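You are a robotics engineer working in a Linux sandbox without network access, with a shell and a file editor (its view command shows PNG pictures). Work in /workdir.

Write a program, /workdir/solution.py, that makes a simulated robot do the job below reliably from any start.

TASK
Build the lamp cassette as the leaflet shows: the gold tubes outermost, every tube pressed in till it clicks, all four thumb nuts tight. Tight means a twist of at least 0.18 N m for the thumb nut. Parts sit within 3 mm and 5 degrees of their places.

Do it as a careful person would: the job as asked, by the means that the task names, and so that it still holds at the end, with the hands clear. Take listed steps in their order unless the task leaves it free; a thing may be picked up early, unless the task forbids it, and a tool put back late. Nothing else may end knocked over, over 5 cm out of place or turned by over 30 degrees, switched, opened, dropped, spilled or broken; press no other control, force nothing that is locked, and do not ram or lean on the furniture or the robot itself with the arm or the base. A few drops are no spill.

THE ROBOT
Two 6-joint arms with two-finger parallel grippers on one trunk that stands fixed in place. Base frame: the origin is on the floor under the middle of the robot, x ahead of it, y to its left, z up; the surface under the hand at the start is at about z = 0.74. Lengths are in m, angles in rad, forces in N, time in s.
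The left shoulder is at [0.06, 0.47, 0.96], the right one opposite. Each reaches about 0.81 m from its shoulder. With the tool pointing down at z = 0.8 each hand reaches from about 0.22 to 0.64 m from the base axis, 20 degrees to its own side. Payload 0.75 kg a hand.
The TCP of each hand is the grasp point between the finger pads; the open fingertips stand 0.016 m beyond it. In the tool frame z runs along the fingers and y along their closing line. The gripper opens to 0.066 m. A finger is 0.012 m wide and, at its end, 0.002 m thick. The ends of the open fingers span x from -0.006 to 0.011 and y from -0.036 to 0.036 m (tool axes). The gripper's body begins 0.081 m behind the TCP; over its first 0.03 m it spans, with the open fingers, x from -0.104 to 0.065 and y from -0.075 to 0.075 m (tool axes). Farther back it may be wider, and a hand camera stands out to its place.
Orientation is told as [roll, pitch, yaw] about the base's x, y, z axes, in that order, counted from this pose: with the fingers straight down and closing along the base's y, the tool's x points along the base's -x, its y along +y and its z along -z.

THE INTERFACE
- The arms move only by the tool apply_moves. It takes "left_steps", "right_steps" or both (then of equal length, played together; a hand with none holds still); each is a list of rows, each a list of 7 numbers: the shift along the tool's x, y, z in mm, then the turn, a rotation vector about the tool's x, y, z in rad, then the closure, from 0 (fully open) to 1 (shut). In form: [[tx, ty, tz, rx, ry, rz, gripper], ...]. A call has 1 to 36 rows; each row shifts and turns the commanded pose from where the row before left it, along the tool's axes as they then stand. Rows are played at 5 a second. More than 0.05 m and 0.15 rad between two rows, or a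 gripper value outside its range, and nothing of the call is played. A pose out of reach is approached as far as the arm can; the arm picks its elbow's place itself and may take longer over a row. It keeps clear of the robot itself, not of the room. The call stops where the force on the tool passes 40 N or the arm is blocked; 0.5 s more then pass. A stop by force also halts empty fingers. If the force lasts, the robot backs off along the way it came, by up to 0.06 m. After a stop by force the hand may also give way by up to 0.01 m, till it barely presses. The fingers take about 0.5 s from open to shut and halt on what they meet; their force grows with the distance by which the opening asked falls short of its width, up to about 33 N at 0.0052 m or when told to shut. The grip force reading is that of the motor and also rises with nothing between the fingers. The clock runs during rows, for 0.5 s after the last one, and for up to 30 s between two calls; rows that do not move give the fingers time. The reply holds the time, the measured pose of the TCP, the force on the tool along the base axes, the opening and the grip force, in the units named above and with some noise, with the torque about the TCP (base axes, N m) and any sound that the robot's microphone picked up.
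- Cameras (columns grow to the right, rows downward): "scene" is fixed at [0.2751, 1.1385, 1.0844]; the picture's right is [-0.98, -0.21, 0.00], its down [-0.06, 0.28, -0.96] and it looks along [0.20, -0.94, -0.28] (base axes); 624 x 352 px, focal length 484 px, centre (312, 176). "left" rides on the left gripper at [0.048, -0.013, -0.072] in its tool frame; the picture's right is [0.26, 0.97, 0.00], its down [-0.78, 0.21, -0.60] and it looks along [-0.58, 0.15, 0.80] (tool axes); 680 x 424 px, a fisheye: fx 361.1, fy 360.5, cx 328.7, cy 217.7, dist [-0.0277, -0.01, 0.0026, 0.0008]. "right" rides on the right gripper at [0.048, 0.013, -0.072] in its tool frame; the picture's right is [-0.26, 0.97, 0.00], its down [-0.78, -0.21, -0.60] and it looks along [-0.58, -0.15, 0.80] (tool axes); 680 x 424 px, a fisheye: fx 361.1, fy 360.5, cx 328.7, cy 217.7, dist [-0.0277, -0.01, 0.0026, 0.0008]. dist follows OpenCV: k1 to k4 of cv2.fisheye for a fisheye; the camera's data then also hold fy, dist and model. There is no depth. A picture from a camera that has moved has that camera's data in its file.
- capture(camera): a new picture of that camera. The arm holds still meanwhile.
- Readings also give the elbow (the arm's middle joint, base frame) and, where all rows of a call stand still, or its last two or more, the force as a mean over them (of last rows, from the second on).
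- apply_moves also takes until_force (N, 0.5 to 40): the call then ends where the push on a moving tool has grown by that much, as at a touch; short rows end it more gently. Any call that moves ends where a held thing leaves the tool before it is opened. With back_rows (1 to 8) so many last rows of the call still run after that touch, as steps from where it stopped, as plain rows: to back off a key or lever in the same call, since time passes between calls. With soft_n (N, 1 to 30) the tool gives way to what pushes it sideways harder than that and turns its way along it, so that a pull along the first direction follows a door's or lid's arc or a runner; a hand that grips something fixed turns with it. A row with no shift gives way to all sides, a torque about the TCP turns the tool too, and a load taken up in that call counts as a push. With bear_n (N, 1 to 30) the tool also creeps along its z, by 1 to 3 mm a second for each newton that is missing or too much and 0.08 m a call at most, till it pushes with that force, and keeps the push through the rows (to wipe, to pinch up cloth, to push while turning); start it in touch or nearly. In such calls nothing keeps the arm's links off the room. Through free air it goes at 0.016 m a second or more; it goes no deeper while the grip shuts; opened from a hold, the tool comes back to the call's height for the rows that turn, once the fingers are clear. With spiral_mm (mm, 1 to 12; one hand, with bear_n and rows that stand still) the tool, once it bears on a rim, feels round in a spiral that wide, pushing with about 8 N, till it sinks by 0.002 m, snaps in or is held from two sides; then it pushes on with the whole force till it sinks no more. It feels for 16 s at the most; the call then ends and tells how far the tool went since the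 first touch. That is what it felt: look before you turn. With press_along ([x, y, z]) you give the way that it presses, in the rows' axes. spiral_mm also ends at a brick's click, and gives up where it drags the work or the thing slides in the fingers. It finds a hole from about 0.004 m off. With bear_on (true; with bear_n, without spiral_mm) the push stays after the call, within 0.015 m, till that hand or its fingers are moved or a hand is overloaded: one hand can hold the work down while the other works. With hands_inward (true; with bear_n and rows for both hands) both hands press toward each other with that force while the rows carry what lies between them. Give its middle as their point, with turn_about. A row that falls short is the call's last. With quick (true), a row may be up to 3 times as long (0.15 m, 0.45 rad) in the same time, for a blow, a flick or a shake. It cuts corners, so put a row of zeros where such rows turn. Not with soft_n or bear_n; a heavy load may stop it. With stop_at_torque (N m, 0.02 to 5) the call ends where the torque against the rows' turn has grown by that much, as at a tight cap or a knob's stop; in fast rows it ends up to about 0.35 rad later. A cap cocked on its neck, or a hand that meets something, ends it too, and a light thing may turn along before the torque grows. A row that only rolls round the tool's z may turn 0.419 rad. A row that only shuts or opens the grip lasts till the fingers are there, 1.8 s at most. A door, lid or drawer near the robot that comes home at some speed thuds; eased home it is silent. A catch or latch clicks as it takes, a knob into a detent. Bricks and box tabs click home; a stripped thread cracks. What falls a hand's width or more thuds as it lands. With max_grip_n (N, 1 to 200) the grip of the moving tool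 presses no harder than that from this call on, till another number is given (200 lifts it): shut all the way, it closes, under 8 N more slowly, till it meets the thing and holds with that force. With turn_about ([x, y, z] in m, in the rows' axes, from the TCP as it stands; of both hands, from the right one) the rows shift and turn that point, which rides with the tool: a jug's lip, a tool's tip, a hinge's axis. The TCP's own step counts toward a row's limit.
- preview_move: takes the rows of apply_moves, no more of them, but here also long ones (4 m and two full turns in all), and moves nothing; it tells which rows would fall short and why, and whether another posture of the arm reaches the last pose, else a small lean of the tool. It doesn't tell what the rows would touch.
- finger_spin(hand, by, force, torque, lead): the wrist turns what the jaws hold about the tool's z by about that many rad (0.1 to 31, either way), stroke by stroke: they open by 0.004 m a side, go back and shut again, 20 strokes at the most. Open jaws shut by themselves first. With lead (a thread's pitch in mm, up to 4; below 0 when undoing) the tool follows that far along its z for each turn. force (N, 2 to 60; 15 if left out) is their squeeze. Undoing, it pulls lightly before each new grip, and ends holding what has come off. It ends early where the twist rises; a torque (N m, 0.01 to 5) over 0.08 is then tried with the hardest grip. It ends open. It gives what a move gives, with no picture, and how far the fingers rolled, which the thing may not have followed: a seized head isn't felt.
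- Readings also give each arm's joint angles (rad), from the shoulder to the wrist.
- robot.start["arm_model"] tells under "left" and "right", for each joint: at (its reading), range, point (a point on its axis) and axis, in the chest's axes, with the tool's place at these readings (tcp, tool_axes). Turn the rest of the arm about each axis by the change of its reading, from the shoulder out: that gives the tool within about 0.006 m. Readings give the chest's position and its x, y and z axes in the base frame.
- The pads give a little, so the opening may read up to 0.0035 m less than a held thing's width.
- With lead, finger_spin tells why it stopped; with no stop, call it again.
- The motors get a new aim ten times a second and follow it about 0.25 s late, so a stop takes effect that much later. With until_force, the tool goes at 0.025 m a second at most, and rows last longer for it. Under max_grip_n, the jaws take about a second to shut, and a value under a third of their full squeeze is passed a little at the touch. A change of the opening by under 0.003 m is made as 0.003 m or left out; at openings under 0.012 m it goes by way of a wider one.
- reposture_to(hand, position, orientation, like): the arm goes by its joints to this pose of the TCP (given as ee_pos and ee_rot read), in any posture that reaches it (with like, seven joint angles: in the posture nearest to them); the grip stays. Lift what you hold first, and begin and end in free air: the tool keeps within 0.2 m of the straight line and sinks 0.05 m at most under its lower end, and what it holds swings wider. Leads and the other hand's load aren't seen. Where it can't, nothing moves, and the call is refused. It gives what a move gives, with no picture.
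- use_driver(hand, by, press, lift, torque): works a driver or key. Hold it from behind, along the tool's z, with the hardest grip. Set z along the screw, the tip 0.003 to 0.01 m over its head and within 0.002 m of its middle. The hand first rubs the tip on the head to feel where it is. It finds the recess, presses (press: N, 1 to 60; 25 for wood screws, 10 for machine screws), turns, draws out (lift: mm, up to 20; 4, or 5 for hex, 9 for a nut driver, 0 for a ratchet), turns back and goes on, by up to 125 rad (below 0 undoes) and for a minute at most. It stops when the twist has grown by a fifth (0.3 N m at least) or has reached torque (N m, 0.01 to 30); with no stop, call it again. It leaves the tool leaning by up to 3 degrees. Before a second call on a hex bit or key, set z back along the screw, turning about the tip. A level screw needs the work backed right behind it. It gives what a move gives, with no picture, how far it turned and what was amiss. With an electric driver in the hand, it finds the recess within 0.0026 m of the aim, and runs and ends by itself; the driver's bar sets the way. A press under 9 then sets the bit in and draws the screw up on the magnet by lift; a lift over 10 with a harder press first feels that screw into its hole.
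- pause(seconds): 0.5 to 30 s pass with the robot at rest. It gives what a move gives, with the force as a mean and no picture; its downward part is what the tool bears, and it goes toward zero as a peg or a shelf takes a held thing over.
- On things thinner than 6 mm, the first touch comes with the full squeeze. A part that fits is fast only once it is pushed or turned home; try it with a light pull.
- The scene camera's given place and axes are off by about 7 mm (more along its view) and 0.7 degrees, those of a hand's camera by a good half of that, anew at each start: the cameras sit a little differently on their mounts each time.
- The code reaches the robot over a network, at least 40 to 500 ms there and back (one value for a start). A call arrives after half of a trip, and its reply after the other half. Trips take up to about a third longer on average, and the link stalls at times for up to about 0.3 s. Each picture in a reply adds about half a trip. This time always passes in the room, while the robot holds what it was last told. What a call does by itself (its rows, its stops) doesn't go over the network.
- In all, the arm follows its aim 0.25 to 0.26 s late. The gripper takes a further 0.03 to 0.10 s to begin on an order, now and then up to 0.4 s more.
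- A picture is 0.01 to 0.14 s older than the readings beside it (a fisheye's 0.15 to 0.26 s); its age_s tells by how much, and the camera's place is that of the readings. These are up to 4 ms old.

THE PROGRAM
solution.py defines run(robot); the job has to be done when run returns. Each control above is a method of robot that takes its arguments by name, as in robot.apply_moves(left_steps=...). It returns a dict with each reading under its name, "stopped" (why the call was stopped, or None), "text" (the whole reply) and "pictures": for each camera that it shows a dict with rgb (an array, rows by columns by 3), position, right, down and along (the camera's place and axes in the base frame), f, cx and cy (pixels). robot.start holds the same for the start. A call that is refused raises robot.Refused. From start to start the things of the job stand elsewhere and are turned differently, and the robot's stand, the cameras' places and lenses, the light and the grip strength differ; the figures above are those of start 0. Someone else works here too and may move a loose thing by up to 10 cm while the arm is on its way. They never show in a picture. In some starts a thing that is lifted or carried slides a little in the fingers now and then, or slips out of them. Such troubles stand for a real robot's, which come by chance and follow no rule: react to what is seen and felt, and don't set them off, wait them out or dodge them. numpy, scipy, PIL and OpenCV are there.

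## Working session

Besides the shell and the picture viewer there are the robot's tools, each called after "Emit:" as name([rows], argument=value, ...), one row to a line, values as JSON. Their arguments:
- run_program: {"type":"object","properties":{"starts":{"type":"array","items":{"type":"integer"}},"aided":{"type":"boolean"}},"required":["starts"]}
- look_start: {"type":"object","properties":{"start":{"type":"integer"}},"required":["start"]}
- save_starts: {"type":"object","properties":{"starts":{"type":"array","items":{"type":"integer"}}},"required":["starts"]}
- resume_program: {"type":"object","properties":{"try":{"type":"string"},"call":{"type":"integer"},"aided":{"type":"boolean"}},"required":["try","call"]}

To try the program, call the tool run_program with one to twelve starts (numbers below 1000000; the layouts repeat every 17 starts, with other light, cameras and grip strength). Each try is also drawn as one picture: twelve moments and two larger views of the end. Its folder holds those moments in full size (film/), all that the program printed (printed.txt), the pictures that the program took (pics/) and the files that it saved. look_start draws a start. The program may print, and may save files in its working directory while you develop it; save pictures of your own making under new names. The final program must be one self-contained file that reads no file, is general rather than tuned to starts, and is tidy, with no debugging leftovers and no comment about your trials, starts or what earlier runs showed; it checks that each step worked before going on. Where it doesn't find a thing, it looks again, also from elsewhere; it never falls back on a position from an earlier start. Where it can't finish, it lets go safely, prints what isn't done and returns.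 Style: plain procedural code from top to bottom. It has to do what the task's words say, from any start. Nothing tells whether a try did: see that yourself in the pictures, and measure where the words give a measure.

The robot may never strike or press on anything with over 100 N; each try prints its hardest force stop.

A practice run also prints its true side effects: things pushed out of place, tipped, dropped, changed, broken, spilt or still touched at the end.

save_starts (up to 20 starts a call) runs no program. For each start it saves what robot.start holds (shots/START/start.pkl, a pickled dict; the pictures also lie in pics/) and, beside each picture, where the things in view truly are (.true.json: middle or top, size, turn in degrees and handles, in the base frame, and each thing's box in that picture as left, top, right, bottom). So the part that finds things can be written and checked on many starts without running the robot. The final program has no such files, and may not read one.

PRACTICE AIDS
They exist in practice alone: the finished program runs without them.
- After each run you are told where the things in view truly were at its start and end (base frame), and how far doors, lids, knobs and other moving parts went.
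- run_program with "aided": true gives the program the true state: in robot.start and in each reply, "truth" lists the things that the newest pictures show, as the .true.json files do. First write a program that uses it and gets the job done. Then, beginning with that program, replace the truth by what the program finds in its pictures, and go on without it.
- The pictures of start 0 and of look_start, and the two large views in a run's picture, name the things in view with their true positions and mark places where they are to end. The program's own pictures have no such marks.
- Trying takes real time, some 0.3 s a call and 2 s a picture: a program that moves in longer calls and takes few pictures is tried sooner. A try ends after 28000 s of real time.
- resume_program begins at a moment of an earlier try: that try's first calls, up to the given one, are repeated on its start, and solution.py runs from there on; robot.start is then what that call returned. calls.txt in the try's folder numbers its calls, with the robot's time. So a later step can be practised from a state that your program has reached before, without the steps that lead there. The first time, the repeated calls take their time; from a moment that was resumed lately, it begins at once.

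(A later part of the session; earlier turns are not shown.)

```bash
cd /workdir; cat src/d_vision.py src/e_search.py
```

```text
# ---------------------------------------------------------------- pictures

TONES = np.array([[0.2, 0.2, 0.2], [0.7, -0.7, 0], [0.4, 0.4, -0.8]], np.float32)
RANDOM = np.random.default_rng(0)


def tones(rgb):
    """Log brightness and two log colour ratios: steps in these don't depend on exposure or colour cast."""
    return np.log(np.asarray(rgb, np.float32) + 10) @ TONES.T


def make_view(arm, picture):
    arm["q"] = joints_for(arm, camera_frame(picture) @ inverse(arm["mount"]))
    fade_drift(arm)
    rgb = cv2.GaussianBlur(picture["rgb"].astype(np.float32), (0, 0), 0.8)
    return dict(arm=arm, q=arm["q"], rgb=rgb, size=np.array(rgb.shape[1::-1]), dist=np.array(picture["dist"]),
                focal=np.array([picture["f"], picture["fy"]]), centre=np.array([picture["cx"], picture["cy"]]))


def lens_of(view):
    zoom, stretch, dx, dy, bend = FILTER["x"][view["arm"]["lens"]]
    return view["focal"] + [zoom, zoom + stretch], view["centre"] + [dx, dy], view["dist"] + [bend, 0, 0, 0]


def bulge(angle, k):
    square = angle * angle
    return 1 + square * (k[0] + square * (k[1] + square * (k[2] + square * k[3])))


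def pixels_of(view, points):
    """Pixels of points that are given in the camera's frame."""
    focal, centre, k = lens_of(view)
    off_axis = np.hypot(points[..., 0], points[..., 1]) + 1e-12
    angle = np.minimum(np.arctan2(off_axis, points[..., 2]), 1.5)
    return points[..., :2] * (angle * bulge(angle, k) / off_axis)[..., None] * focal + centre


def rays_of(view, pixels):
    focal, centre, k = lens_of(view)
    flat = (pixels - centre) / focal
    angle = radius = np.linalg.norm(flat, axis=-1)
    for _ in range(4):
        angle = radius / bulge(angle, k)
    return np.concatenate([unit(flat) * np.sin(angle)[..., None], np.cos(angle)[..., None]], -1)


def in_picture(view, pixels, margin=3):
    inside = ((pixels > margin) & (pixels < view["size"] - 1 - margin)).all(-1)
    return inside & (np.linalg.norm(pixels - view["centre"], axis=-1) < 355)


def sample(image, pixels):
    pixels = pixels.astype(np.float32)
    return cv2.remap(image, pixels[..., 0], pixels[..., 1], cv2.INTER_LINEAR, borderMode=cv2.BORDER_REPLICATE)


def cast(eye, rays, things):
    """For each ray what it meets first: distance, expected colour and the solid's id (0 for the table)."""
    depth = np.where(rays[:, 2] < -1e-3, (TABLE - eye[2]) / np.minimum(rays[:, 2], -1e-3), 9.0) + 0.2 * MM
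    colour = np.tile(np.float32(COLOURS["table"]), (len(rays), 1))
    owner = np.zeros(len(rays), np.int64)
    for thing in things:
        pose, model = pose_of(thing), thing["shape"]
        origin, ways = carry(inverse(pose), eye), rays @ pose[:3, :3]
        offsets = model["centres"] - origin
        room = (offsets ** 2).sum(1) - model["radii"] ** 2
        near = offsets @ ways.T > np.where(room > 0, np.sqrt(np.abs(room)), -9)[:, None]
        for body, chosen in zip(model["solids"], near):
            chosen = np.flatnonzero(chosen)
            if len(chosen) == 0:
                continue
            slope = body["normals"] @ ways[chosen].T + 1e-12
            reach = (body["levels"] - body["normals"] @ origin)[:, None] / slope
            entry = np.where(slope < 0, reach, -9)
            front = entry.max(0)
            hit = (front < np.where(slope > 0, reach, 9).min(0)) & (front > 0) & (front < depth[chosen])
            upward = (body["normals"] @ pose[2, :3])[entry[:, hit].argmax(0)]
            chosen = chosen[hit]
            depth[chosen], owner[chosen] = front[hit], id(thing)
            paint = np.array(COLOURS[body["colour"]])
            shade = 1 if body["colour"] in METALS else 0.7 * np.sqrt(paint / paint.max())
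            colour[chosen] = paint * shade ** (1 - np.abs(upward))[:, None]
    return depth, colour, owner


def scenery(view):
    return [thing for thing in THINGS if is_known(thing)] + view["arm"]["fingers"]


def expected_edges(view, things, spacing):
    """Points on the things' visible edges: pixel, normal, colour step across, and slopes of the pixel along
    the normal for a twist of the things and for the lens."""
    camera = camera_and_slopes(view["arm"])[0]
    eye, to_camera = camera[:3, 3], inverse(camera)
    found = []
    for thing in things:
        pose, model = pose_of(thing), thing["shape"]
        sight = carry(inverse(pose), eye) - model["point"]
        front = [(sight * face).sum(1) > 0 for face in model["faces"]]
        seen = np.linalg.norm(np.cross(sight, model["way"]), axis=1) / (sight ** 2).sum(1) * view["focal"][0]
        keep = np.where(model["smooth"], front[0] ^ front[1], front[0] | front[1])
        keep &= (model["lot"] < seen * model["length"] / spacing) & (seen * np.linalg.norm(sight, axis=1) > 100)
        if "side" in thing:
            keep &= model["point"][:, 2] > -12 * MM
        found.append(np.c_[carry(pose, model["point"][keep]), model["way"][keep] @ pose[:3, :3].T, model["smooth"][keep]])
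    found = np.vstack(found)
    pixels = pixels_of(view, carry(to_camera, found[:, :3]))
    keep = in_picture(view, pixels)
    points, ways, slack, pixels = found[keep, :3], found[keep, 3:6], 0.02 + 0.05 * found[keep, 6], pixels[keep]
    normals = unit(pixels_of(view, carry(to_camera, points + 1e-5 * ways)) - pixels)[:, ::-1] * [-1, 1]
    sides = np.stack([pixels + 0.9 * normals, pixels - 0.9 * normals])
    depth, colour, owner = cast(eye, rays_of(view, sides).reshape(-1, 3) @ camera[:3, :3].T, scenery(view))
    distance = np.linalg.norm(points - eye, axis=1)
    behind = depth.reshape(2, -1) / distance - 1
    own = np.isin(owner, [id(thing) for thing in things]).reshape(2, -1)
    step = np.subtract(*tones(colour).reshape(2, -1, 3))
    keep = (own & (np.abs(behind) < slack)).any(0) & (behind > -1.5 * slack).all(0) & (np.linalg.norm(step, axis=1) > 0.06)
    if "side" not in things[0]:
        keep &= ~sample(finger_mask(view), pixels[None])[0].astype(bool) if len(pixels) else keep
    points, pixels, normals, step = points[keep], pixels[keep], normals[keep], step[keep]
    slope = np.stack([((pixels_of(view, carry(to_camera, points + 1e-6 * axis)) - pixels) * normals).sum(1) / 1e-6
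                      for axis in np.eye(3)], 1)
    flat = (pixels - view["centre"]) / view["focal"]
    outward = (flat * normals).sum(1)
    lens = np.c_[outward, flat[:, 1] * normals[:, 1], normals, outward * (flat ** 2).sum(1) * view["focal"][0]]
    return pixels, normals, step, np.c_[slope, np.cross(points, slope), lens]


def outline_mask(view, things):
    """Where these things cover the picture, with a margin."""
    to_camera = inverse(camera_and_slopes(view["arm"])[0])
    mask = np.zeros(view["size"][::-1], np.uint8)
    for thing in things:
        model = thing["shape"]
        pixels = pixels_of(view, carry(to_camera @ pose_of(thing), model["point"])).astype(np.int32)
        for number in range(len(model["solids"])):
            cv2.fillConvexPoly(mask, cv2.convexHull(pixels[model["number"] == number]), 1)
    return cv2.dilate(mask, np.ones((9, 9), np.uint8))


def finger_mask(view):
    if "fingers" not in view:
        view["fingers"] = outline_mask(view, view["arm"]["fingers"])
    return view["fingers"]


def edge_candidates(view, pixels, normals, step, reach):
    """The places along each normal where the picture has such a colour step, and how well (0 to 1)."""
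    along = np.arange(-reach - 2, reach + 2.1)
    line = pixels[:, None] + along[None, :, None] * normals[:, None]
    across = normals[:, None, ::-1] * [-1.5, 1.5]
    profile = (sample(view["rgb"], line) + sample(view["rgb"], line + across) + sample(view["rgb"], line - across)) / 3
    level = cv2.GaussianBlur(profile, (13, 1), 4, borderType=cv2.BORDER_REPLICATE)[:, 1:-1] + 10
    change = ((profile[:, 2:] - profile[:, :-2]) / level) @ TONES.T
    size = np.linalg.norm(step, axis=1, keepdims=True)
    match = (change * (step / size)[:, None]).sum(2)
    astray = np.linalg.norm((change - match[..., None] * (step / size)[:, None]) * [0.4, 1, 1], axis=2)
    before, middle, after = match[:, :-2], match[:, 1:-1], match[:, 2:]
    score = np.clip((middle - 0.6 * astray[:, 1:-1] - 0.015) / np.minimum(0.25 * size, 0.15), 0, 1)
    score *= (middle >= before) & (middle > after)
    place = along[2:-2] + np.clip(0.5 * (after - before) / np.maximum(2 * middle - before - after, 1e-6), -0.5, 0.5)
    best = np.argsort(-score - 0.1 * score * middle, axis=1)[:, :2 + int(reach) // 6]
    return np.take_along_axis(place, best, 1).astype(np.float32), np.take_along_axis(score, best, 1).astype(np.float32)


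def agreement(place, score, shifts, sigma):
    return score * np.exp(-0.5 * ((place - shifts[..., None]) / sigma) ** 2)


def best_guess(place, score, worth, slopes, spread, sigma):
    """Searches the likely changes of pose and lens for the one under which most edges agree."""
    values, vectors = np.linalg.eigh(spread)
    root = vectors * np.sqrt(np.maximum(values, 0))
    effect = (slopes @ root).astype(np.float32)
    best = np.zeros((1, len(root)))
    for scale in (1.0, 1.0, 0.6, 0.4, 0.25, 0.15):
        tries = np.vstack([best, best[RANDOM.integers(len(best), size=250)] + scale * RANDOM.normal(size=(250, len(root)))])
        merit = agreement(place, score, tries.astype(np.float32) @ effect.T, max(1.5, 0.4 * scale * sigma)).max(2) @ worth
        best = tries[np.argsort(0.001 * (tries ** 2).sum(1) - merit / worth.sum())[:5]]
    return root @ best[0]


def rarity(normals):
    """More weight for the edges that run in a way in which few others do."""
    share = (np.linalg.svd(normals, full_matrices=False)[0] ** 2).sum(1)
    return np.minimum(share / share.mean(), 3)


def fit(view, things, spacing=4):
    """Moves the filter so that the things, as one body, meet their edges in the picture.
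    Returns the share of the expected edges that were found, or None where too little is in view."""
    arm, start, P = view["arm"], FILTER["x"].copy(), FILTER["P"]
    for stage in range(5):
        pixels, normals, step, slopes = expected_edges(view, things, spacing)
        if len(pixels) < 20:
            FILTER["x"] = start
            return None
        link = np.vstack([pose_and_slopes(things[0])[1] - camera_and_slopes(arm)[1], np.eye(len(start))[arm["lens"]]])
        spread = link @ P @ link.T
        worth = np.minimum(np.linalg.norm(step, axis=1) / 0.4, 1) * rarity(normals)
        if stage == 0:
            sigma = float(np.clip(np.sqrt(((slopes @ spread) * slopes).sum(1).mean()), 1.5, 18))
        place, score = edge_candidates(view, pixels, normals, step, np.ceil(2.5 * sigma + 1))
        change, done = np.zeros(11), link @ (FILTER["x"] - start)
        if stage == 0 and sigma > 2.5:
            few = slice(None, None, 1 + len(place) // 300)
            change = best_guess(place[few], score[few], worth[few], slopes[few], spread, sigma)
        for width in np.geomspace(max(0.35 * sigma, 1.2), max(0.15 * sigma, 0.8), 6):
            votes = agreement(place, score, slopes @ change, width)
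            chosen = np.take_along_axis(place, votes.argmax(1)[:, None], 1)[:, 0]
            weight = worth * votes.max(1) / (votes.max(1) + 0.2)
            weight /= (3 + weight.sum() / 60) * max(width, 0.8) ** 2 * 0.6
            firmness = slopes.T @ (weight[:, None] * slopes)
            gain = np.linalg.inv(np.eye(11) + firmness @ spread)
            pull = gain @ (slopes.T @ (weight * chosen) + firmness @ done)
            change = spread @ pull - done
        FILTER["x"] = start + P @ link.T @ pull
        if sigma <= 2 and stage > 0 and np.abs(slopes @ change).max() < 1:
            break
        sigma = max(1.5, 0.4 * sigma)
    P = P - P @ link.T @ gain @ firmness @ link @ P
    FILTER["P"] = (P + P.T) / 2
    return float(np.minimum(2 * agreement(place, score, slopes @ change, 1.5).max(1), 1) @ worth / worth.sum())


# ---------------------------------------------------------------- finding the parts

BENCH = np.array([[0.1, -0.8], [0.8, 1.0]])
MAP_CELL = 5 * MM
# The share of a thing's edges that has to be found: to be sure of it at once, to accept the best of several fits
# near where it was, and to accept a thing whose place wasn't known.
QUALITY = dict(housing=(0.67, 0.55, 0.65), cradle=(0.72, 0.55, 0.58), guard=(0.88, 0.68, 0.68), cover=(0.88, 0.68, 0.68),
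               nut=(0.85, 0.65, 0.65), ruby=(0.8, 0.62, 0.62), gold=(0.8, 0.62, 0.62))
SIGHTING = np.array([7 * MM, 7 * MM, 4 * DEG])


def bench_grid(cell, level=0.0):
    x, y = np.meshgrid(*[np.arange(low, high, cell) for low, high in BENCH.T], indexing="ij")
    return np.stack([x, y, np.full_like(x, TABLE + level)], -1)


def likeness(shades, colour):
    """How well tones agree with one of the known colours, from 0 to 1."""
    wanted = tones(COLOURS[colour])
    chroma = 0.05 + 0.2 * np.linalg.norm(wanted[1:])
    spread = np.float32([0.3 if colour in METALS + ("mirror",) else 0.17, chroma, chroma])
    return np.exp(-0.5 * (((shades - wanted) / spread) ** 2).sum(-1))


def top_view(view, grid, hidden=()):
    """The picture's tones laid onto a level grid, balanced so that the table has its own; and the cells it shows."""
    pixels = pixels_of(view, carry(inverse(camera_and_slopes(view["arm"])[0]), grid))
    shown = in_picture(view, pixels) & (sample(finger_mask(view) | outline_mask(view, hidden), pixels) == 0)
    shades = tones(sample(view["rgb"], pixels))
    for power in (0.3, 1, 1):
        weight = likeness(shades[shown], "table") ** power
        shades -= weight @ (shades[shown] - tones(COLOURS["table"])) / (weight.sum() + 1e-6)
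    return shades, shown


def bare_table(view):
    """Votes for each cell of the bench: 1 where the picture shows bare table, -1 where it shows something else."""
    shades, shown = top_view(view, bench_grid(MAP_CELL))
    return shown * np.where(likeness(shades, "table") > 0.3, 1, -1)


def portrait(thing, half, cell):
    """Where each colour shows when a thing and what it holds are seen from above, with a rim of table round them."""
    size, names = 2 * half + 1, list(COLOURS)
    canvas = np.full((4 * size, 4 * size), len(names), np.uint8)
    bodies = [(carry(place_on(thing, part), body["corners"]), body["colour"])
              for part in family(thing) for body in part["shape"]["solids"]]
    for corners, colour in sorted(bodies, key=lambda body: body[0][:, 2].max()):
        cv2.fillConvexPoly(canvas, cv2.convexHull(np.int32(corners[:, 1::-1] * 4 / cell + 2 * size)), names.index(colour))
    outside = canvas == len(names)
    distance = cv2.distanceTransform(outside.astype(np.uint8), cv2.DIST_L2, 3)
    canvas[(distance > 3) & (distance < 16)] = names.index("table")
    return {names[k]: cv2.resize(np.float32(canvas == k), (size, size), interpolation=cv2.INTER_AREA)
            for k in np.unique(canvas) if k < len(names)}


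def place_on(thing, part):
    return np.eye(4) if part is thing else place_on(thing, part["parent"]) @ part["base"]


def lying(thing, place, yaw, height=0.0):
    return frame([place[0], place[1], TABLE + height - thing["shape"]["low"][2]], rot_z(yaw))


def twins_of(thing):
    return [other for other in named(thing["name"]) if other is not thing and is_known(other)]


def sightings(view, thing, height):
    """The poses, on the table or so high above it, in which the thing is most like the picture; the best first."""
    radius = np.linalg.norm(thing["shape"]["high"][:2])
    cell = np.clip(radius / 33, 2 * MM, 5 * MM)
    half = int(radius / cell) + 4
    grid = bench_grid(cell, thing["level"] + height)
    shades, shown = top_view(view, grid, twins_of(thing) + [held for held in THINGS if held is view["arm"]["load"]])
    left, top, columns, rows = cv2.boundingRect(shown.astype(np.uint8))
    if columns == 0:
        return []
    window = np.s_[top:top + rows, left:left + columns]
    former = heading(pose_of(thing) if is_known(thing) else thing.get("last seen", np.eye(4)))
    yaws = former + np.arange(-90, 90, 5 if thing["period"] else 180) * DEG
    scores, total = np.zeros((len(yaws), rows, columns)), 0
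    for colour, area in portrait(thing, half, cell).items():
        found = np.pad(likeness(shades[window], colour) * shown[window], half)
        weight = 0 if colour == "table" and height else np.sqrt(area.sum())
        total += weight
        for score, yaw in zip(scores, yaws):
            turned = cv2.warpAffine(area, cv2.getRotationMatrix2D((half, half), yaw / DEG, 1), area.shape)
            score += weight * np.log(0.02 + cv2.matchTemplate(found, turned / turned.sum(), cv2.TM_CCORR))
    scores, poses = np.exp(scores / total), []
    while len(poses) < 8 and scores.max() > 0.27:
        k, i, j = np.unravel_index(scores.argmax(), scores.shape)
        for flip in (0, np.pi) if thing["period"] > np.pi else (0,):
            poses.append(lying(thing, grid[window][i, j], yaws[k] + flip, height))
        alike = np.cos(2 * (yaws - yaws[k])) > 0
        scores[alike, max(i - half // 2, 0):i + half // 2 + 1, max(j - half // 2, 0):j + half // 2 + 1] = 0
    return poses


def share_shown(view, thing, pose):
    points = carry(inverse(camera_and_slopes(view["arm"])[0]) @ pose, thing["shape"]["point"][::3])
    pixels = pixels_of(view, points)
    return (in_picture(view, pixels) & (sample(finger_mask(view), pixels[None])[0] == 0)).mean()


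def adopt(view, thing, pose):
    """Takes a sighting in: as news about the arm where the filter's doubts explain it, else as a new place."""
    propped = pose[2, 3] > lying(thing, (0, 0), 0)[2, 3] + 4 * MM
    rise, tilt = (8, 6) if propped else (0.2, 0.05)
    for anew in (not is_known(thing) or thing["parent"] is not None, True):
        if anew:
            put(thing, None, pose, (150, 150, rise), (tilt, tilt, 40 if thing["period"] else 0))
        known, slopes = pose_and_slopes(thing)
        slopes = slopes - camera_and_slopes(view["arm"])[1]
        slopes = np.vstack([point_slopes(slopes, known[:3, 3])[:2], slopes[5]])
        period = thing["period"] or 1e-9
        gaps = np.r_[(pose - known)[:2, 3], (heading(pose) - heading(known) + period / 2) % period - period / 2]
        spread = slopes @ FILTER["P"] @ slopes.T
        if spread[0, 0] + spread[1, 1] > (8 * MM) ** 2 and gaps @ np.linalg.solve(spread + np.diag(SIGHTING ** 2), gaps) < 12:
            return constrain(slopes, gaps, SIGHTING)
        pose = frame(pose[:3, 3], rot_z(heading(known) + gaps[2]))


def refit(view, things, least=0.5):
    """Fits things to a picture, and takes that back if too few of their edges are there."""
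    memory = remember()
    if (fit(view, things) or 0) >= least:
        return True
    recall(memory)
    return False


def fit_fingers(view, tries=1):
    """Tells the camera's seat on the hand from the fingers' outline; their dark hollows are evened out first."""
    floor = np.percentile(view["rgb"][finger_mask(view) > 0], 75, axis=0).astype(np.float32)
    evened, memory, found = dict(view, rgb=np.maximum(view["rgb"], floor)), remember(), []
    for _ in range(tries):
        found.append((fit(evened, view["arm"]["fingers"]) or 0, remember()))
        recall(memory)
    recall(max(found + [(0.6, memory)], key=first)[1])


def refit_or_moved(view, thing, shift, tilt, about=None):
    """Fits a thing where it should be; it is taken to have moved by about so much if that fits clearly better."""
    memory = remember()
    firm, kept = fit(view, [thing]) or 0, remember()
    recall(memory)
    loosen(thing, shift, tilt, about)
    moved = fit(view, [thing]) or 0
    if moved < max(firm + 0.08, 0.5):
        recall(kept if firm > 0.35 else memory)
    return max(firm, moved) > 0.5


def is_vacant(thing, pose):
    """No other thing of the same kind is known to lie there on the table."""
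    return not any((np.abs(carry(inverse(pose_of(other)), pose[:3, 3])) < other["shape"]["high"] + 10 * MM)[:2].all()
                   for other in twins_of(thing) if other["parent"] is None)


def is_sure(thing):
    return is_known(thing) and thing["trust"] >= QUALITY[thing["name"]][0]


def candidates(view, thing):
    """The poses in which a picture may show a thing; a part that has gone missing may also lie on top of others."""
    heights = (0, 0.013, 0.028, 0.045) if "last seen" in thing and thing["name"] in GRIPS else (0,)
    return [pose for height in heights for pose in sightings(view, thing, height)
            if share_shown(view, thing, pose) > 0.75 and is_vacant(thing, pose)]


def neighbours(pose):
    """Poses close by, for a fit that may have caught on the wrong one of a row of like edges."""
    return [pose @ frame([x * MM, y * MM, 0]) for x in (0, -16, 16) for y in (0, -17, 17, -PITCH, PITCH)]


def locate(view, thing):
    """Finds a thing with what it holds in a picture: where it was last seen, near there, or anywhere on the table.
    A match far from its known place counts only if it is better than all that it has had there."""
    memory, known = remember(), pose_of(thing) if is_known(thing) else None
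    sure, least = QUALITY[thing["name"]][0], QUALITY[thing["name"]][2 if known is None else 1]
    direct = known is not None and fit(view, family(thing)) or 0
    found = [(direct, known, remember())]
    recall(memory)

    def best_with(poses):
        for pose in poses:
            doubt(view["arm"], 0.5)
            adopt(view, thing, pose)
            quality = (fit(view, family(thing)) or 0) - 0.04 - (pose[2, 3] - TABLE)
            if quality > thing["trust"] or known is None or np.linalg.norm((pose - known)[:3, 3]) < 0.15:
                found.append((quality, pose_of(thing), remember()))
            recall(memory)
        return max(found, key=first)

    if direct > sure:
        quality, pose, best = best_with([known] if direct < 0.85 else [])
    else:
        quality, pose, best = best_with(candidates(view, thing) + (neighbours(known) if direct and thing["period"] else []))
    if thing["period"] and 0.4 < quality <= least:
        quality, pose, best = best_with(neighbours(pose))
    if quality > least:
        recall(best)
        if share_shown(view, thing, pose_of(thing)) > 0.7:
            thing["trust"] = max(thing["trust"], quality)
    return quality > least


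def colour_of(view, tube):
    """The colour that shows where a tube's glass should be; gloss may make it paler."""
    pose, cell = pose_of(tube), 2 * MM
    shades, shown = top_view(view, bench_grid(cell, pose[2, 3] - TABLE))
    points = carry(pose, np.outer(np.linspace(-65, 65, 40), [MM, 0, 0]))[:, :2]
    cells = tuple(np.clip(np.int32((points - BENCH[0]) / cell + 0.5), 0, np.array(shown.shape) - 1).T)
    if shown[cells].sum() < 8:
        return None
    hue = np.median(shades[cells][shown[cells]], axis=0)[1:]
    return min((np.linalg.norm(hue - depth * tones(COLOURS[name])[1:]), name)
               for name in ("ruby", "gold", "wood") for depth in (0.5, 0.75, 1))[1]
```

```bash
cd /workdir; cat src/f_motion.py src/g_survey.py src/h_plan.py
```

```text
# ---------------------------------------------------------------- moving the arms

SESSION = {}
OPENING = 0.066
STIFFNESS = np.array([250.0, 240.0, 260.0, 80.0, 80.0, 80.0])
CRUISE = TABLE + 0.125


def reach_of(arm, q):
    return np.hypot(*wrist_of(arm, linkage(arm, q)[0])[:2])


def lags(arm, q):
    """By how much each joint's reading exceeds its aim while it is falling, and while it is rising."""
    return arm["lags"] + np.array([[2.8, 6 + 75 * reach_of(arm, q), 9, 3, 2.5, 2], [-2, 2, -7, -2, -4, -2]]) * 1e-3


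def note(reply):
    SESSION["reply"] = reply
    SESSION["heard"] += reply["text"]
    for hand, arm in ARMS.items():
        arm.update(width=reply[hand + "_grip_width"], q=joints_for(arm, read_pose(reply, hand)))
    return reply


def rows_between(arm, start, end, pace):
    """Rows that take the commanded pose straight through joint space, at a share of the greatest speed."""
    count = max(1, int(np.abs(end - start).max() / 0.3))
    while True:
        poses = [linkage(arm, q)[0] for q in np.linspace(start, end, count + 1)]
        steps = [inverse(a) @ b for a, b in zip(poses, poses[1:])]
        rows = np.array([np.r_[step[:3, 3] / MM, turn_of(step), arm["grip"]] for step in steps])
        excess = max(np.linalg.norm(rows[:, :3], axis=1).max() / 48 / pace, np.linalg.norm(rows[:, 3:6], axis=1).max() / 0.145)
        if excess <= 1:
            return rows.tolist()
        count = max(count + 1, int(count * excess))


def play(arm, aims, rest=0, pace=1.0, **options):
    """Commands the joint aims one after the other, then some rows that stand still. False if it was cut short."""
    rows = []
    for aim in aims:
        rows += rows_between(arm, arm["aim"], aim, pace)
        arm["aim"] = np.array(aim)
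    rows += [[0.0] * 6 + [arm["grip"]]] * rest
    for start in range(0, len(rows), 36):
        reply = note(SESSION["robot"].apply_moves(**{arm["name"] + "_steps": rows[start:start + 36]}, **options))
        if reply["stopped"] or "out of reach" in reply["text"]:
            arm["aim"] = arm["q"]
            return False
    return True


def aims_along(arm, goals):
    """Aims that lead the joints through the goals: each stretch first takes up the play that friction leaves."""
    aims, start, lag = [], arm["q"], arm["q"] - arm["aim"]
    for goal in goals:
        falling, rising = lags(arm, goal)
        way = np.sign(goal - start) * (np.abs(goal - start) > 0.0012)
        wanted = np.where(way > 0, rising, np.where(way < 0, falling, np.clip(lag, rising + 0.001, falling - 0.001)))
        if np.abs(wanted - lag).max() > 0.012 and np.abs(goal - start).max() > 0.008:
            aims.append(start - (0.8 * wanted + 0.2 * lag))
        start, lag = goal, wanted
        aims.append(goal - lag)
    return aims


def follow(arm, goals, pace=1.0, **options):
    """Takes the joints to these readings in turn."""
    return play(arm, aims_along(arm, goals), 1, pace, **options)


def readings_for(arm, tool):
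    """The joint readings at which the tool truly stands in this pose, or as near as a slightly bent arm gets."""
    q = joints_for(arm, frame(-FILTER["x"][arm["stand"]]) @ tool)
    q -= joint_errors(arm, q) @ FILTER["x"]
    return q + max(arm["kink"] + 0.3 - q[2], 0) * np.array([0, -0.5, 1, 0, -0.5, 0])


def tool_at(place, yaw=0.0, lean=0.0):
    """The tool pointing down, turned by yaw, its fingers leaning away from its camera by lean."""
    return frame(place, rot_z(yaw) @ rot_y(-lean) @ DOWN)


def raised(pose, height):
    return frame([0, 0, height]) @ pose


def line_to(arm, tool):
    """Joint readings along the straight way to a pose, in stretches that shorten towards the end."""
    start = pose_of(arm)
    shift, spin = tool[:3, 3] - start[:3, 3], turn_of(inverse(start) @ tool)
    length = np.linalg.norm(shift) + 0.1 * np.linalg.norm(spin)
    rests = np.r_[np.arange(12 * MM, length - 8 * MM, 25 * MM)[::-1], 0] / max(length, MM)
    return [readings_for(arm, frame(tool[:3, 3] - rest * shift, tool[:3, :3] @ turn(-rest * spin))) for rest in rests]


def glide(arm, tool, pace=0.4, **options):
    return follow(arm, line_to(arm, tool), pace, **options)


def run_up(arm, goal, height):
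    """The joints' way down to the goal from straight above it. Each joint turns, and always the same way round."""
    tool, points, axes = linkage(arm, goal)
    speeds = np.cross(axes, tool[:3, 3] - points).T
    way = np.array([5, 0, 18, 0, 0, 10]) * 1e-3
    way[[1, 3, 4]] = np.linalg.solve(speeds[:, [1, 3, 4]], [0, 0, -height] - speeds @ way)
    return way


def swing(arm, aim):
    """Takes the joints' aims to these angles, more finely than rows can."""
    pose, like = linkage(arm, aim)[0], np.zeros(7)
    like[JOINTS] = aim * arm["signs"]
    angles = Rotation.from_matrix(pose[:3, :3] @ DOWN).as_euler("xyz")
    try:
        reply = note(SESSION["robot"].reposture_to(hand=arm["name"], position=pose[:3, 3].tolist(),
                                                   orientation=angles.tolist(), like=like.tolist()))
    except SESSION["robot"].Refused:
        return play(arm, [aim], 1, 0.3)
    arm["aim"] = arm["q"] if reply["stopped"] else aim
    return not reply["stopped"]


def arrive(arm, tool, before=(), height=0.02):
    """Comes down to a pose by the joints, always with the same run-up, so that friction leaves each the same lag."""
    goal = readings_for(arm, tool)
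    lag = arm["arrival"] + np.array([-2.6, 22 * reach_of(arm, goal) - 7, -5, 3, 6, -2.5]) * 1e-3
    if not (follow(arm, list(before) + [goal - run_up(arm, goal, height)]) and swing(arm, goal - lag)):
        return False
    if pose_of(arm)[2, 3] < tool[2, 3] + 3 * MM:
        arm["arrival"] = np.clip(arm["arrival"] + 0.6 * np.clip(arm["q"] - goal, -0.008, 0.008), -0.012, 0.012)
    return True


def miss(arm, tool):
    """How far the tool is from a pose: sideways, with some weight for height and turn."""
    here = pose_of(arm)
    return np.linalg.norm(np.r_[(here - tool)[:3, 3] * [1, 1, 0.4], 0.04 * turn_of(inverse(tool) @ here)])


def settle(arm, tool, within=0.7 * MM):
    for _ in range(4):
        if miss(arm, tool) < within:
            break
        if not arrive(arm, tool):
            return False
    return miss(arm, tool) < within + 1.5 * MM


def way_across(arm, start, end):
    """Joint readings between two postures: the hand turns about the vertical, and draws in towards the robot for it."""
    (origin, near, _), (goal, far, _) = linkage(arm, start), linkage(arm, end)
    spin = (end - start) @ [1, 0, 0, 0, 0, -1]
    rest = turn_of((rot_z(spin) @ origin[:3, :3]).T @ goal[:3, :3])
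    length = np.linalg.norm(far[3] - near[3]) + 0.2 * abs(spin)
    bow = np.clip(min(near[3, 0], far[3, 0]) - 0.32, 0, 0.2 * length)
    goals = []
    for share in np.linspace(0, 1, 2 + int(length / 0.08))[1:-1]:
        axes = rot_z(share * spin) @ origin[:3, :3] @ turn(share * rest)
        wrist = near[3] + share * (far[3] - near[3]) - [bow * np.sin(np.pi * share), 0, 0]
        goals.append(joints_for(arm, frame(wrist + arm["hand"] * axes[:, 2], axes)))
    return goals + [end]


def way_to(arm, tool):
    """Joint readings that lead up to a safe height and across to above a pose."""
    here = pose_of(arm)
    goals = line_to(arm, raised(here, CRUISE - here[2, 3]))[1:] if here[2, 3] < CRUISE - 0.02 else []
    return goals + way_across(arm, ([arm["q"]] + goals)[-1], readings_for(arm, raised(tool, max(CRUISE - tool[2, 3], 0))))


def travel(arm, tool):
    return arrive(arm, tool, way_to(arm, raised(tool, 0.02)))


def sink(arm, depth, give=2.5 * MM):
    """Goes on straight down from an arrival in small steps, till the tool stays behind by as much as give."""
    command, top, done = linkage(arm, arm["aim"])[0], pose_of(arm)[2, 3], 0
    while done < depth + give:
        done += 1.5 * MM if done < 4 * MM else 2.5 * MM
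        if not swing(arm, joints_for(arm, raised(command, -done))) or pose_of(arm)[2, 3] - (top - done) > give:
            break


def bearing_aim(arm, force):
    """The change of the aims that makes the tool push with this force."""
    tool, points, axes = linkage(arm, arm["q"])
    return np.cross(axes, tool[:3, 3] - points) @ force / STIFFNESS


def closure(width):
    return float(np.clip(1 - width / OPENING, 0, 1))


def set_opening(arm, width, **options):
    arm["grip"] = closure(width)
    return play(arm, [], 1, **options)


def roll(arm, angle, **options):
    """Turns the last joint alone. False if it was cut short."""
    count = int(abs(angle) / 0.41) + 1
    rows = [[0, 0, 0, 0, 0, angle / count, arm["grip"]]] * count
    reply = note(SESSION["robot"].apply_moves(**{arm["name"] + "_steps": rows}, **options))
    arm["aim"] = arm["q"] if reply["stopped"] else arm["aim"] + [0, 0, 0, 0, 0, angle]
    return not reply["stopped"]


def look(arm):
    note(SESSION["robot"].pause(seconds=0.5))
    return make_view(arm, SESSION["robot"].capture(camera=arm["name"])["pictures"][arm["name"]])


# ---------------------------------------------------------------- looking round

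BEARINGS = np.array([25, 5, -15, -33, -50, -66]) * DEG
ROUNDS = ((0.24, 0.34), (0.36, 0.30), (0.45, 0.2), (0.2, 0.24))


def side_of(arm):
    return np.sign(arm["shoulder"][1])


def other_arm(arm):
    return ARMS[HANDS[arm["name"] == "left"]]


def outlook(arm, bearing, radius, height):
    """A pose for looking at the bench; the bearing from the shoulder counts outwards."""
    yaw = bearing * side_of(arm)
    place = arm["shoulder"][:2] + radius * np.array([np.cos(yaw), np.sin(yaw)])
    return tool_at([*place, TABLE + height], yaw, -10 * DEG)


def park(arm):
    tool = outlook(arm, 0, 0.24, 0.28)
    for _ in range(3):
        if np.linalg.norm((pose_of(arm) - tool)[:3, 3]) > 0.05:
            follow(arm, way_to(arm, tool))


def look_out(arm, tool):
    """Takes a picture from this pose and finds in it whatever lies on the table."""
    park(other_arm(arm))
    if arm["load"] is None:
        arm["grip"] = 0.0
    follow(arm, way_to(arm, tool))
    view = look(arm)
    loose = [thing for thing in named(*QUALITY) if thing["parent"] is None]
    shown = [is_known(thing) and share_shown(view, thing, pose_of(thing)) > 0.5 for thing in loose]
    for thing in compress(loose, shown):
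        may_have_slid(thing, 1 if is_sure(thing) else 10)
        locate(view, thing)
    absent = set()
    for thing in sorted(compress(loose, np.logical_not(shown)), key=is_known):
        if not (is_sure(thing) or thing["name"] in absent or locate(view, thing) or is_known(thing)):
            absent.add(thing["name"])
    return view


def survey():
    """Finds the parts, and maps where the table is bare."""
    views = []
    for radius, height in ROUNDS:
        views += [look_out(ARMS[hand], outlook(ARMS[hand], bearing, radius, height)) for hand in HANDS for bearing in BEARINGS]
        if all(is_known(thing) for thing in THINGS):
            break
    votes = 0
    for view in views:
        view["arm"]["q"] = view["q"]
        votes += bare_table(view)
    SESSION["bare"] = votes > 0
    note(SESSION["reply"])


def look_towards(place):
    """Looks at a place on the bench with the free hand that is nearer to it."""
    arm = min(ARMS.values(), key=lambda arm: np.linalg.norm(place - arm["shoulder"]) + (arm["load"] is not None))
    way = (place - arm["shoulder"])[:2]
    radius = np.clip(np.linalg.norm(way) - 0.15, 0.22, 0.45)
    return look_out(arm, outlook(arm, np.arctan2(way[1], way[0]) * side_of(arm), radius, 0.28))


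def search(thing):
    """Looks for a thing that is lost or in doubt, first where it was last seen and then all over the bench."""
    if not is_known(thing) and "last seen" in thing:
        look_towards(thing["last seen"][:3, 3])
    for radius, height in ROUNDS:
        for arm in ARMS.values():
            for bearing in BEARINGS:
                if not is_sure(thing):
                    look_out(arm, outlook(arm, bearing, radius, height))
        if is_known(thing):
            thing["trust"] = max(thing["trust"], QUALITY[thing["name"]][0])
            return
    raise RuntimeError("the %s is nowhere to be seen" % thing["name"])


def spot(view, thing):
    """Fits a thing, and first what it lies on, to a picture; what isn't there is forgotten."""
    root = root_of(thing)
    may_have_slid(root, 1)
    if not locate(view, root):
        forget(root)
    elif root is not thing and not refit(view, [thing]):
        forget(thing)
    return is_known(thing)


# ---------------------------------------------------------------- choosing grips and where the housing should stand

# For each part: the middle of its grip (mm), and for each way to take it the hand's yaw, the width (mm) and a penalty.
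GRIPS = dict(ruby=((0, 0, 0), [(0, 11.4, 0)]), gold=((0, 0, 0), [(0, 11.4, 0)]), nut=((0, 0, 12.5), [(0, 25, 0)]),
             guard=((0, 0, 14), [(0, 11, 0), (90, 38.6, 0.5)]),
             cover=((8, 0, 12.5), [(180, 52, 0), (0, 52, 1.5), (90, 16, 10), (-90, 16, 10)]))
TUBES = ("ruby", "gold")
HOPELESS = 60
HAND_BODY = np.array([(x, y, -73) for x in np.linspace(-110, 70, 13) for y in np.linspace(-80, 80, 11)]) * MM
CAMERA_BODY = np.array([(x, y, z) for x in np.linspace(-26, 26, 5) for y in np.linspace(-26, 26, 5) for z in (-25, 4)]) * MM


def opening_for(thing, width):
    return width + (9.5 if thing["name"] in TUBES else 14) * MM


def grip_at(middle, yaw, lean=0.0):
    """The tool's pose with the middle of the pads' ends on this point."""
    return tool_at(middle, yaw, lean) @ frame(-PADS)


def strain(arm, tool):
    """How awkward a pose is: near full stretch, the robot's trunk, the end of a joint's range or a straight wrist."""
    q = readings_for(arm, tool)
    read = linkage(arm, q)[0]
    span = max(np.linalg.norm(wrist_of(arm, pose)) for pose in (tool, read))
    body = 0.226 + 0.1 * read[0, 2] + 0.016 * abs(read[0, 1]) - 0.8 * max(read[2, 3] - 0.77, 0)
    to_trunk = read[0, 3] - max(body, 0.182 + 0.04 * abs(read[0, 1]))
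    to_stop = np.minimum(q - arm["limits"][:, 0], arm["limits"][:, 1] - q).min()
    excess = [(span - 0.55) / 0.0175, (span - 0.585) / 0.002, (0.016 - to_trunk) / 0.003, (0.35 - to_stop) / 0.04,
              (0.7 - q[4]) / 0.12]
    return (np.maximum(excess, 0) ** 2).sum() + (q[5] / 2.6) ** 4


def crowding(arm, tool, opening, spared):
    """A penalty for how near the hand comes to the table and to other things than the one it is after."""
    fingers = [finger["shape"]["point"][::3] + [0, finger["side"] * opening / 2, 0] for finger in arm["fingers"]]
    points = carry(tool, np.vstack(fingers + [HAND_BODY, carry(arm["mount"], CAMERA_BODY)]))
    gap = points[:, 2].min() - TABLE
    for thing in THINGS:
        if thing is not spared and is_known(thing):
            local, model = carry(inverse(pose_of(thing)), points), thing["shape"]
            local = local[((local > model["low"] - 4 * MM) & (local < model["high"] + 4 * MM)).all(1)]
            if len(local):
                gap = min(gap, *[(local @ body["normals"].T - body["levels"]).max(1).min() for body in model["solids"]])
    return (max(3 * MM - gap, 0) / (0.6 * MM)) ** 2


def best_turn(arm, thing, pose, grip, width):
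    """Of the turns that leave a thing the same, the one that suits this grip best: cost and turn."""
    rolls = np.arange(-30, 31, 10) * DEG if thing["name"] in TUBES else [0]
    turns = [frame(axes=rot_z(yaw) @ turn([angle, 0, 0])) for yaw in np.arange(0, 6.28, thing["period"] or 15 * DEG) for angle in rolls]
    tools = [pose @ turned @ grip for turned in turns]
    costs = np.array([strain(arm, tool) + (tool[2, 1] / 0.12) ** 2 for tool in tools])
    best = (np.inf, turns[costs.argmin()])
    for k in np.argsort(costs):
        if costs[k] < min(best[0], HOPELESS):
            cost = costs[k] + crowding(arm, tools[k], opening_for(thing, width), thing)
            best = min(best, (cost if cost < HOPELESS else np.inf, turns[k]), key=first)
    return best


def grips_on(arm, thing, failures):
    """The ways in which an arm can pick a thing up: cost, the tool's pose in the thing's frame, and width.
    After failures the costs are partly drawn by lot, so that another grip gets its turn."""
    middle, ways = GRIPS[thing["name"]]
    grips = []
    for yaw, width, penalty in ways:
        for lean in range(-30, 46, 5):
            grip = grip_at(np.multiply(middle, MM), yaw * DEG, lean * DEG)
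            cost, turned = best_turn(arm, thing, pose_of(thing), grip, width * MM)
            cost += penalty + (lean / 15) ** 2 + (lean / 20) ** 4 + RANDOM.uniform(0, 4 * failures)
            grips.append((cost, turned @ grip, width * MM))
    return sorted([grip for grip in grips if np.isfinite(grip[0])], key=first)


def best_grip(arm, thing, grips, goal):
    """The grip that is best both for picking a thing up and for putting it into the goal's pose."""
    best = (np.inf, None, None)
    for cost, grip, width in grips:
        if cost < best[0]:
            best = min(best, (cost + best_turn(arm, thing, goal, grip, width)[0], grip, width), key=first)
    return best


def housing_axis(towards):
    """That way along the housing's own axes which is nearest to a direction of the base."""
    axes = np.vstack([np.eye(3)[:2], -np.eye(3)[:2]])
    return axes[(axes @ pose_of(the("housing"))[:3, :3].T @ towards).argmax()]


def in_the_way(shift, start=(0, 0, 0)):
    """The things on the table that the housing would meet on a shift along one of its axes."""
    housing = the("housing")
    way, size = unit(shift), housing["shape"]["high"]
    across = np.cross(way, UP)
    found = []
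    for thing in THINGS:
        if thing is not housing and thing["parent"] is None and is_known(thing):
            points = carry(seen_from(housing, thing), thing["shape"]["point"]) - start
            ahead = points @ way - np.abs(way) @ size
            beside = np.abs(points @ across) - np.abs(across) @ size
            margin = (12 if thing["name"] == "nut" else 4) * MM
            if ((ahead > 0) & (ahead < np.linalg.norm(shift) + 10 * MM) & (beside < margin)).any():
                found.append(thing)
    return found


def first_leg(shift):
    """A shift of the housing as it is, or the step to the side that it takes to get past a large thing."""
    def is_free(*leg):
        return all(thing["name"] == "nut" for thing in in_the_way(*leg))

    across = np.cross(unit(shift), UP)
    steps = [side * length * across for length in np.arange(15, 61, 5) * MM for side in (1, -1)]
    return next((step for step in steps if not is_free(shift) and is_free(step) and is_free(shift, step)), shift)


def near_edge():
    """The x of the table's edge in front of the robot."""
    bare = SESSION["bare"][:, np.abs(bench_grid(MAP_CELL)[0, :, 1]) < 0.5]
    return BENCH[0, 0] + MAP_CELL * np.argmax(bare.mean(1) > 0.3)


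def with_best_shift(arm, plan_for, spared=None):
    """The best plan for an arm, if need be with the housing pushed towards its side: that plan and the shift."""
    housing, way = the("housing"), housing_axis([0, side_of(arm), 0])
    best, base = plan_for() + (None,), housing["base"]
    for distance in np.arange(0.03, 0.3, 0.015):
        penalty = 8 + distance / 0.03
        if penalty > best[0] or any(thing is not spared for thing in in_the_way(distance * way)):
            break
        housing["base"] = base @ frame(distance * way)
        overhang = max(near_edge() + 0.105 - pose_of(housing)[0, 3], 0)
        if overhang < 0.04:
            cost, *plan = plan_for()
            best = min(best, (cost + penalty + overhang / MM, *plan, distance * way), key=first)
        housing["base"] = base
    return best


def free_place(arm, thing):
    """A pose for a thing on the bare table within easy reach, clear of other things and of the housing's ways."""
    grid, free = bench_grid(MAP_CELL)[..., :2], SESSION["bare"].astype(np.uint8)
    for other in THINGS:
        if other is not thing and other["parent"] is None and is_known(other):
            points = carry(pose_of(other), other["shape"]["point"])[:, :2]
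            if other["name"] == "housing":
                points = np.vstack([points, points - [0.3, 0], points - [0, 0.27]])
            cv2.fillConvexPoly(free, cv2.convexHull(np.int32((points - BENCH[0]) / MAP_CELL)[:, ::-1]), 0)
    room = cv2.distanceTransform(free, cv2.DIST_L2, 3) * MAP_CELL - np.linalg.norm(thing["shape"]["high"][:2])
    reach = np.linalg.norm(grid - arm["shoulder"][:2], axis=2)
    awkward = np.maximum(reach - 0.5, 0) + np.maximum(0.25 - grid[..., 0], 0)
    merit = np.minimum(room, 0.035) - awkward - 0.02 * np.linalg.norm(grid - pose_of(thing)[:2, 3], axis=2)
    return lying(thing, grid.reshape(-1, 2)[merit.argmax()], heading(pose_of(thing)))
```

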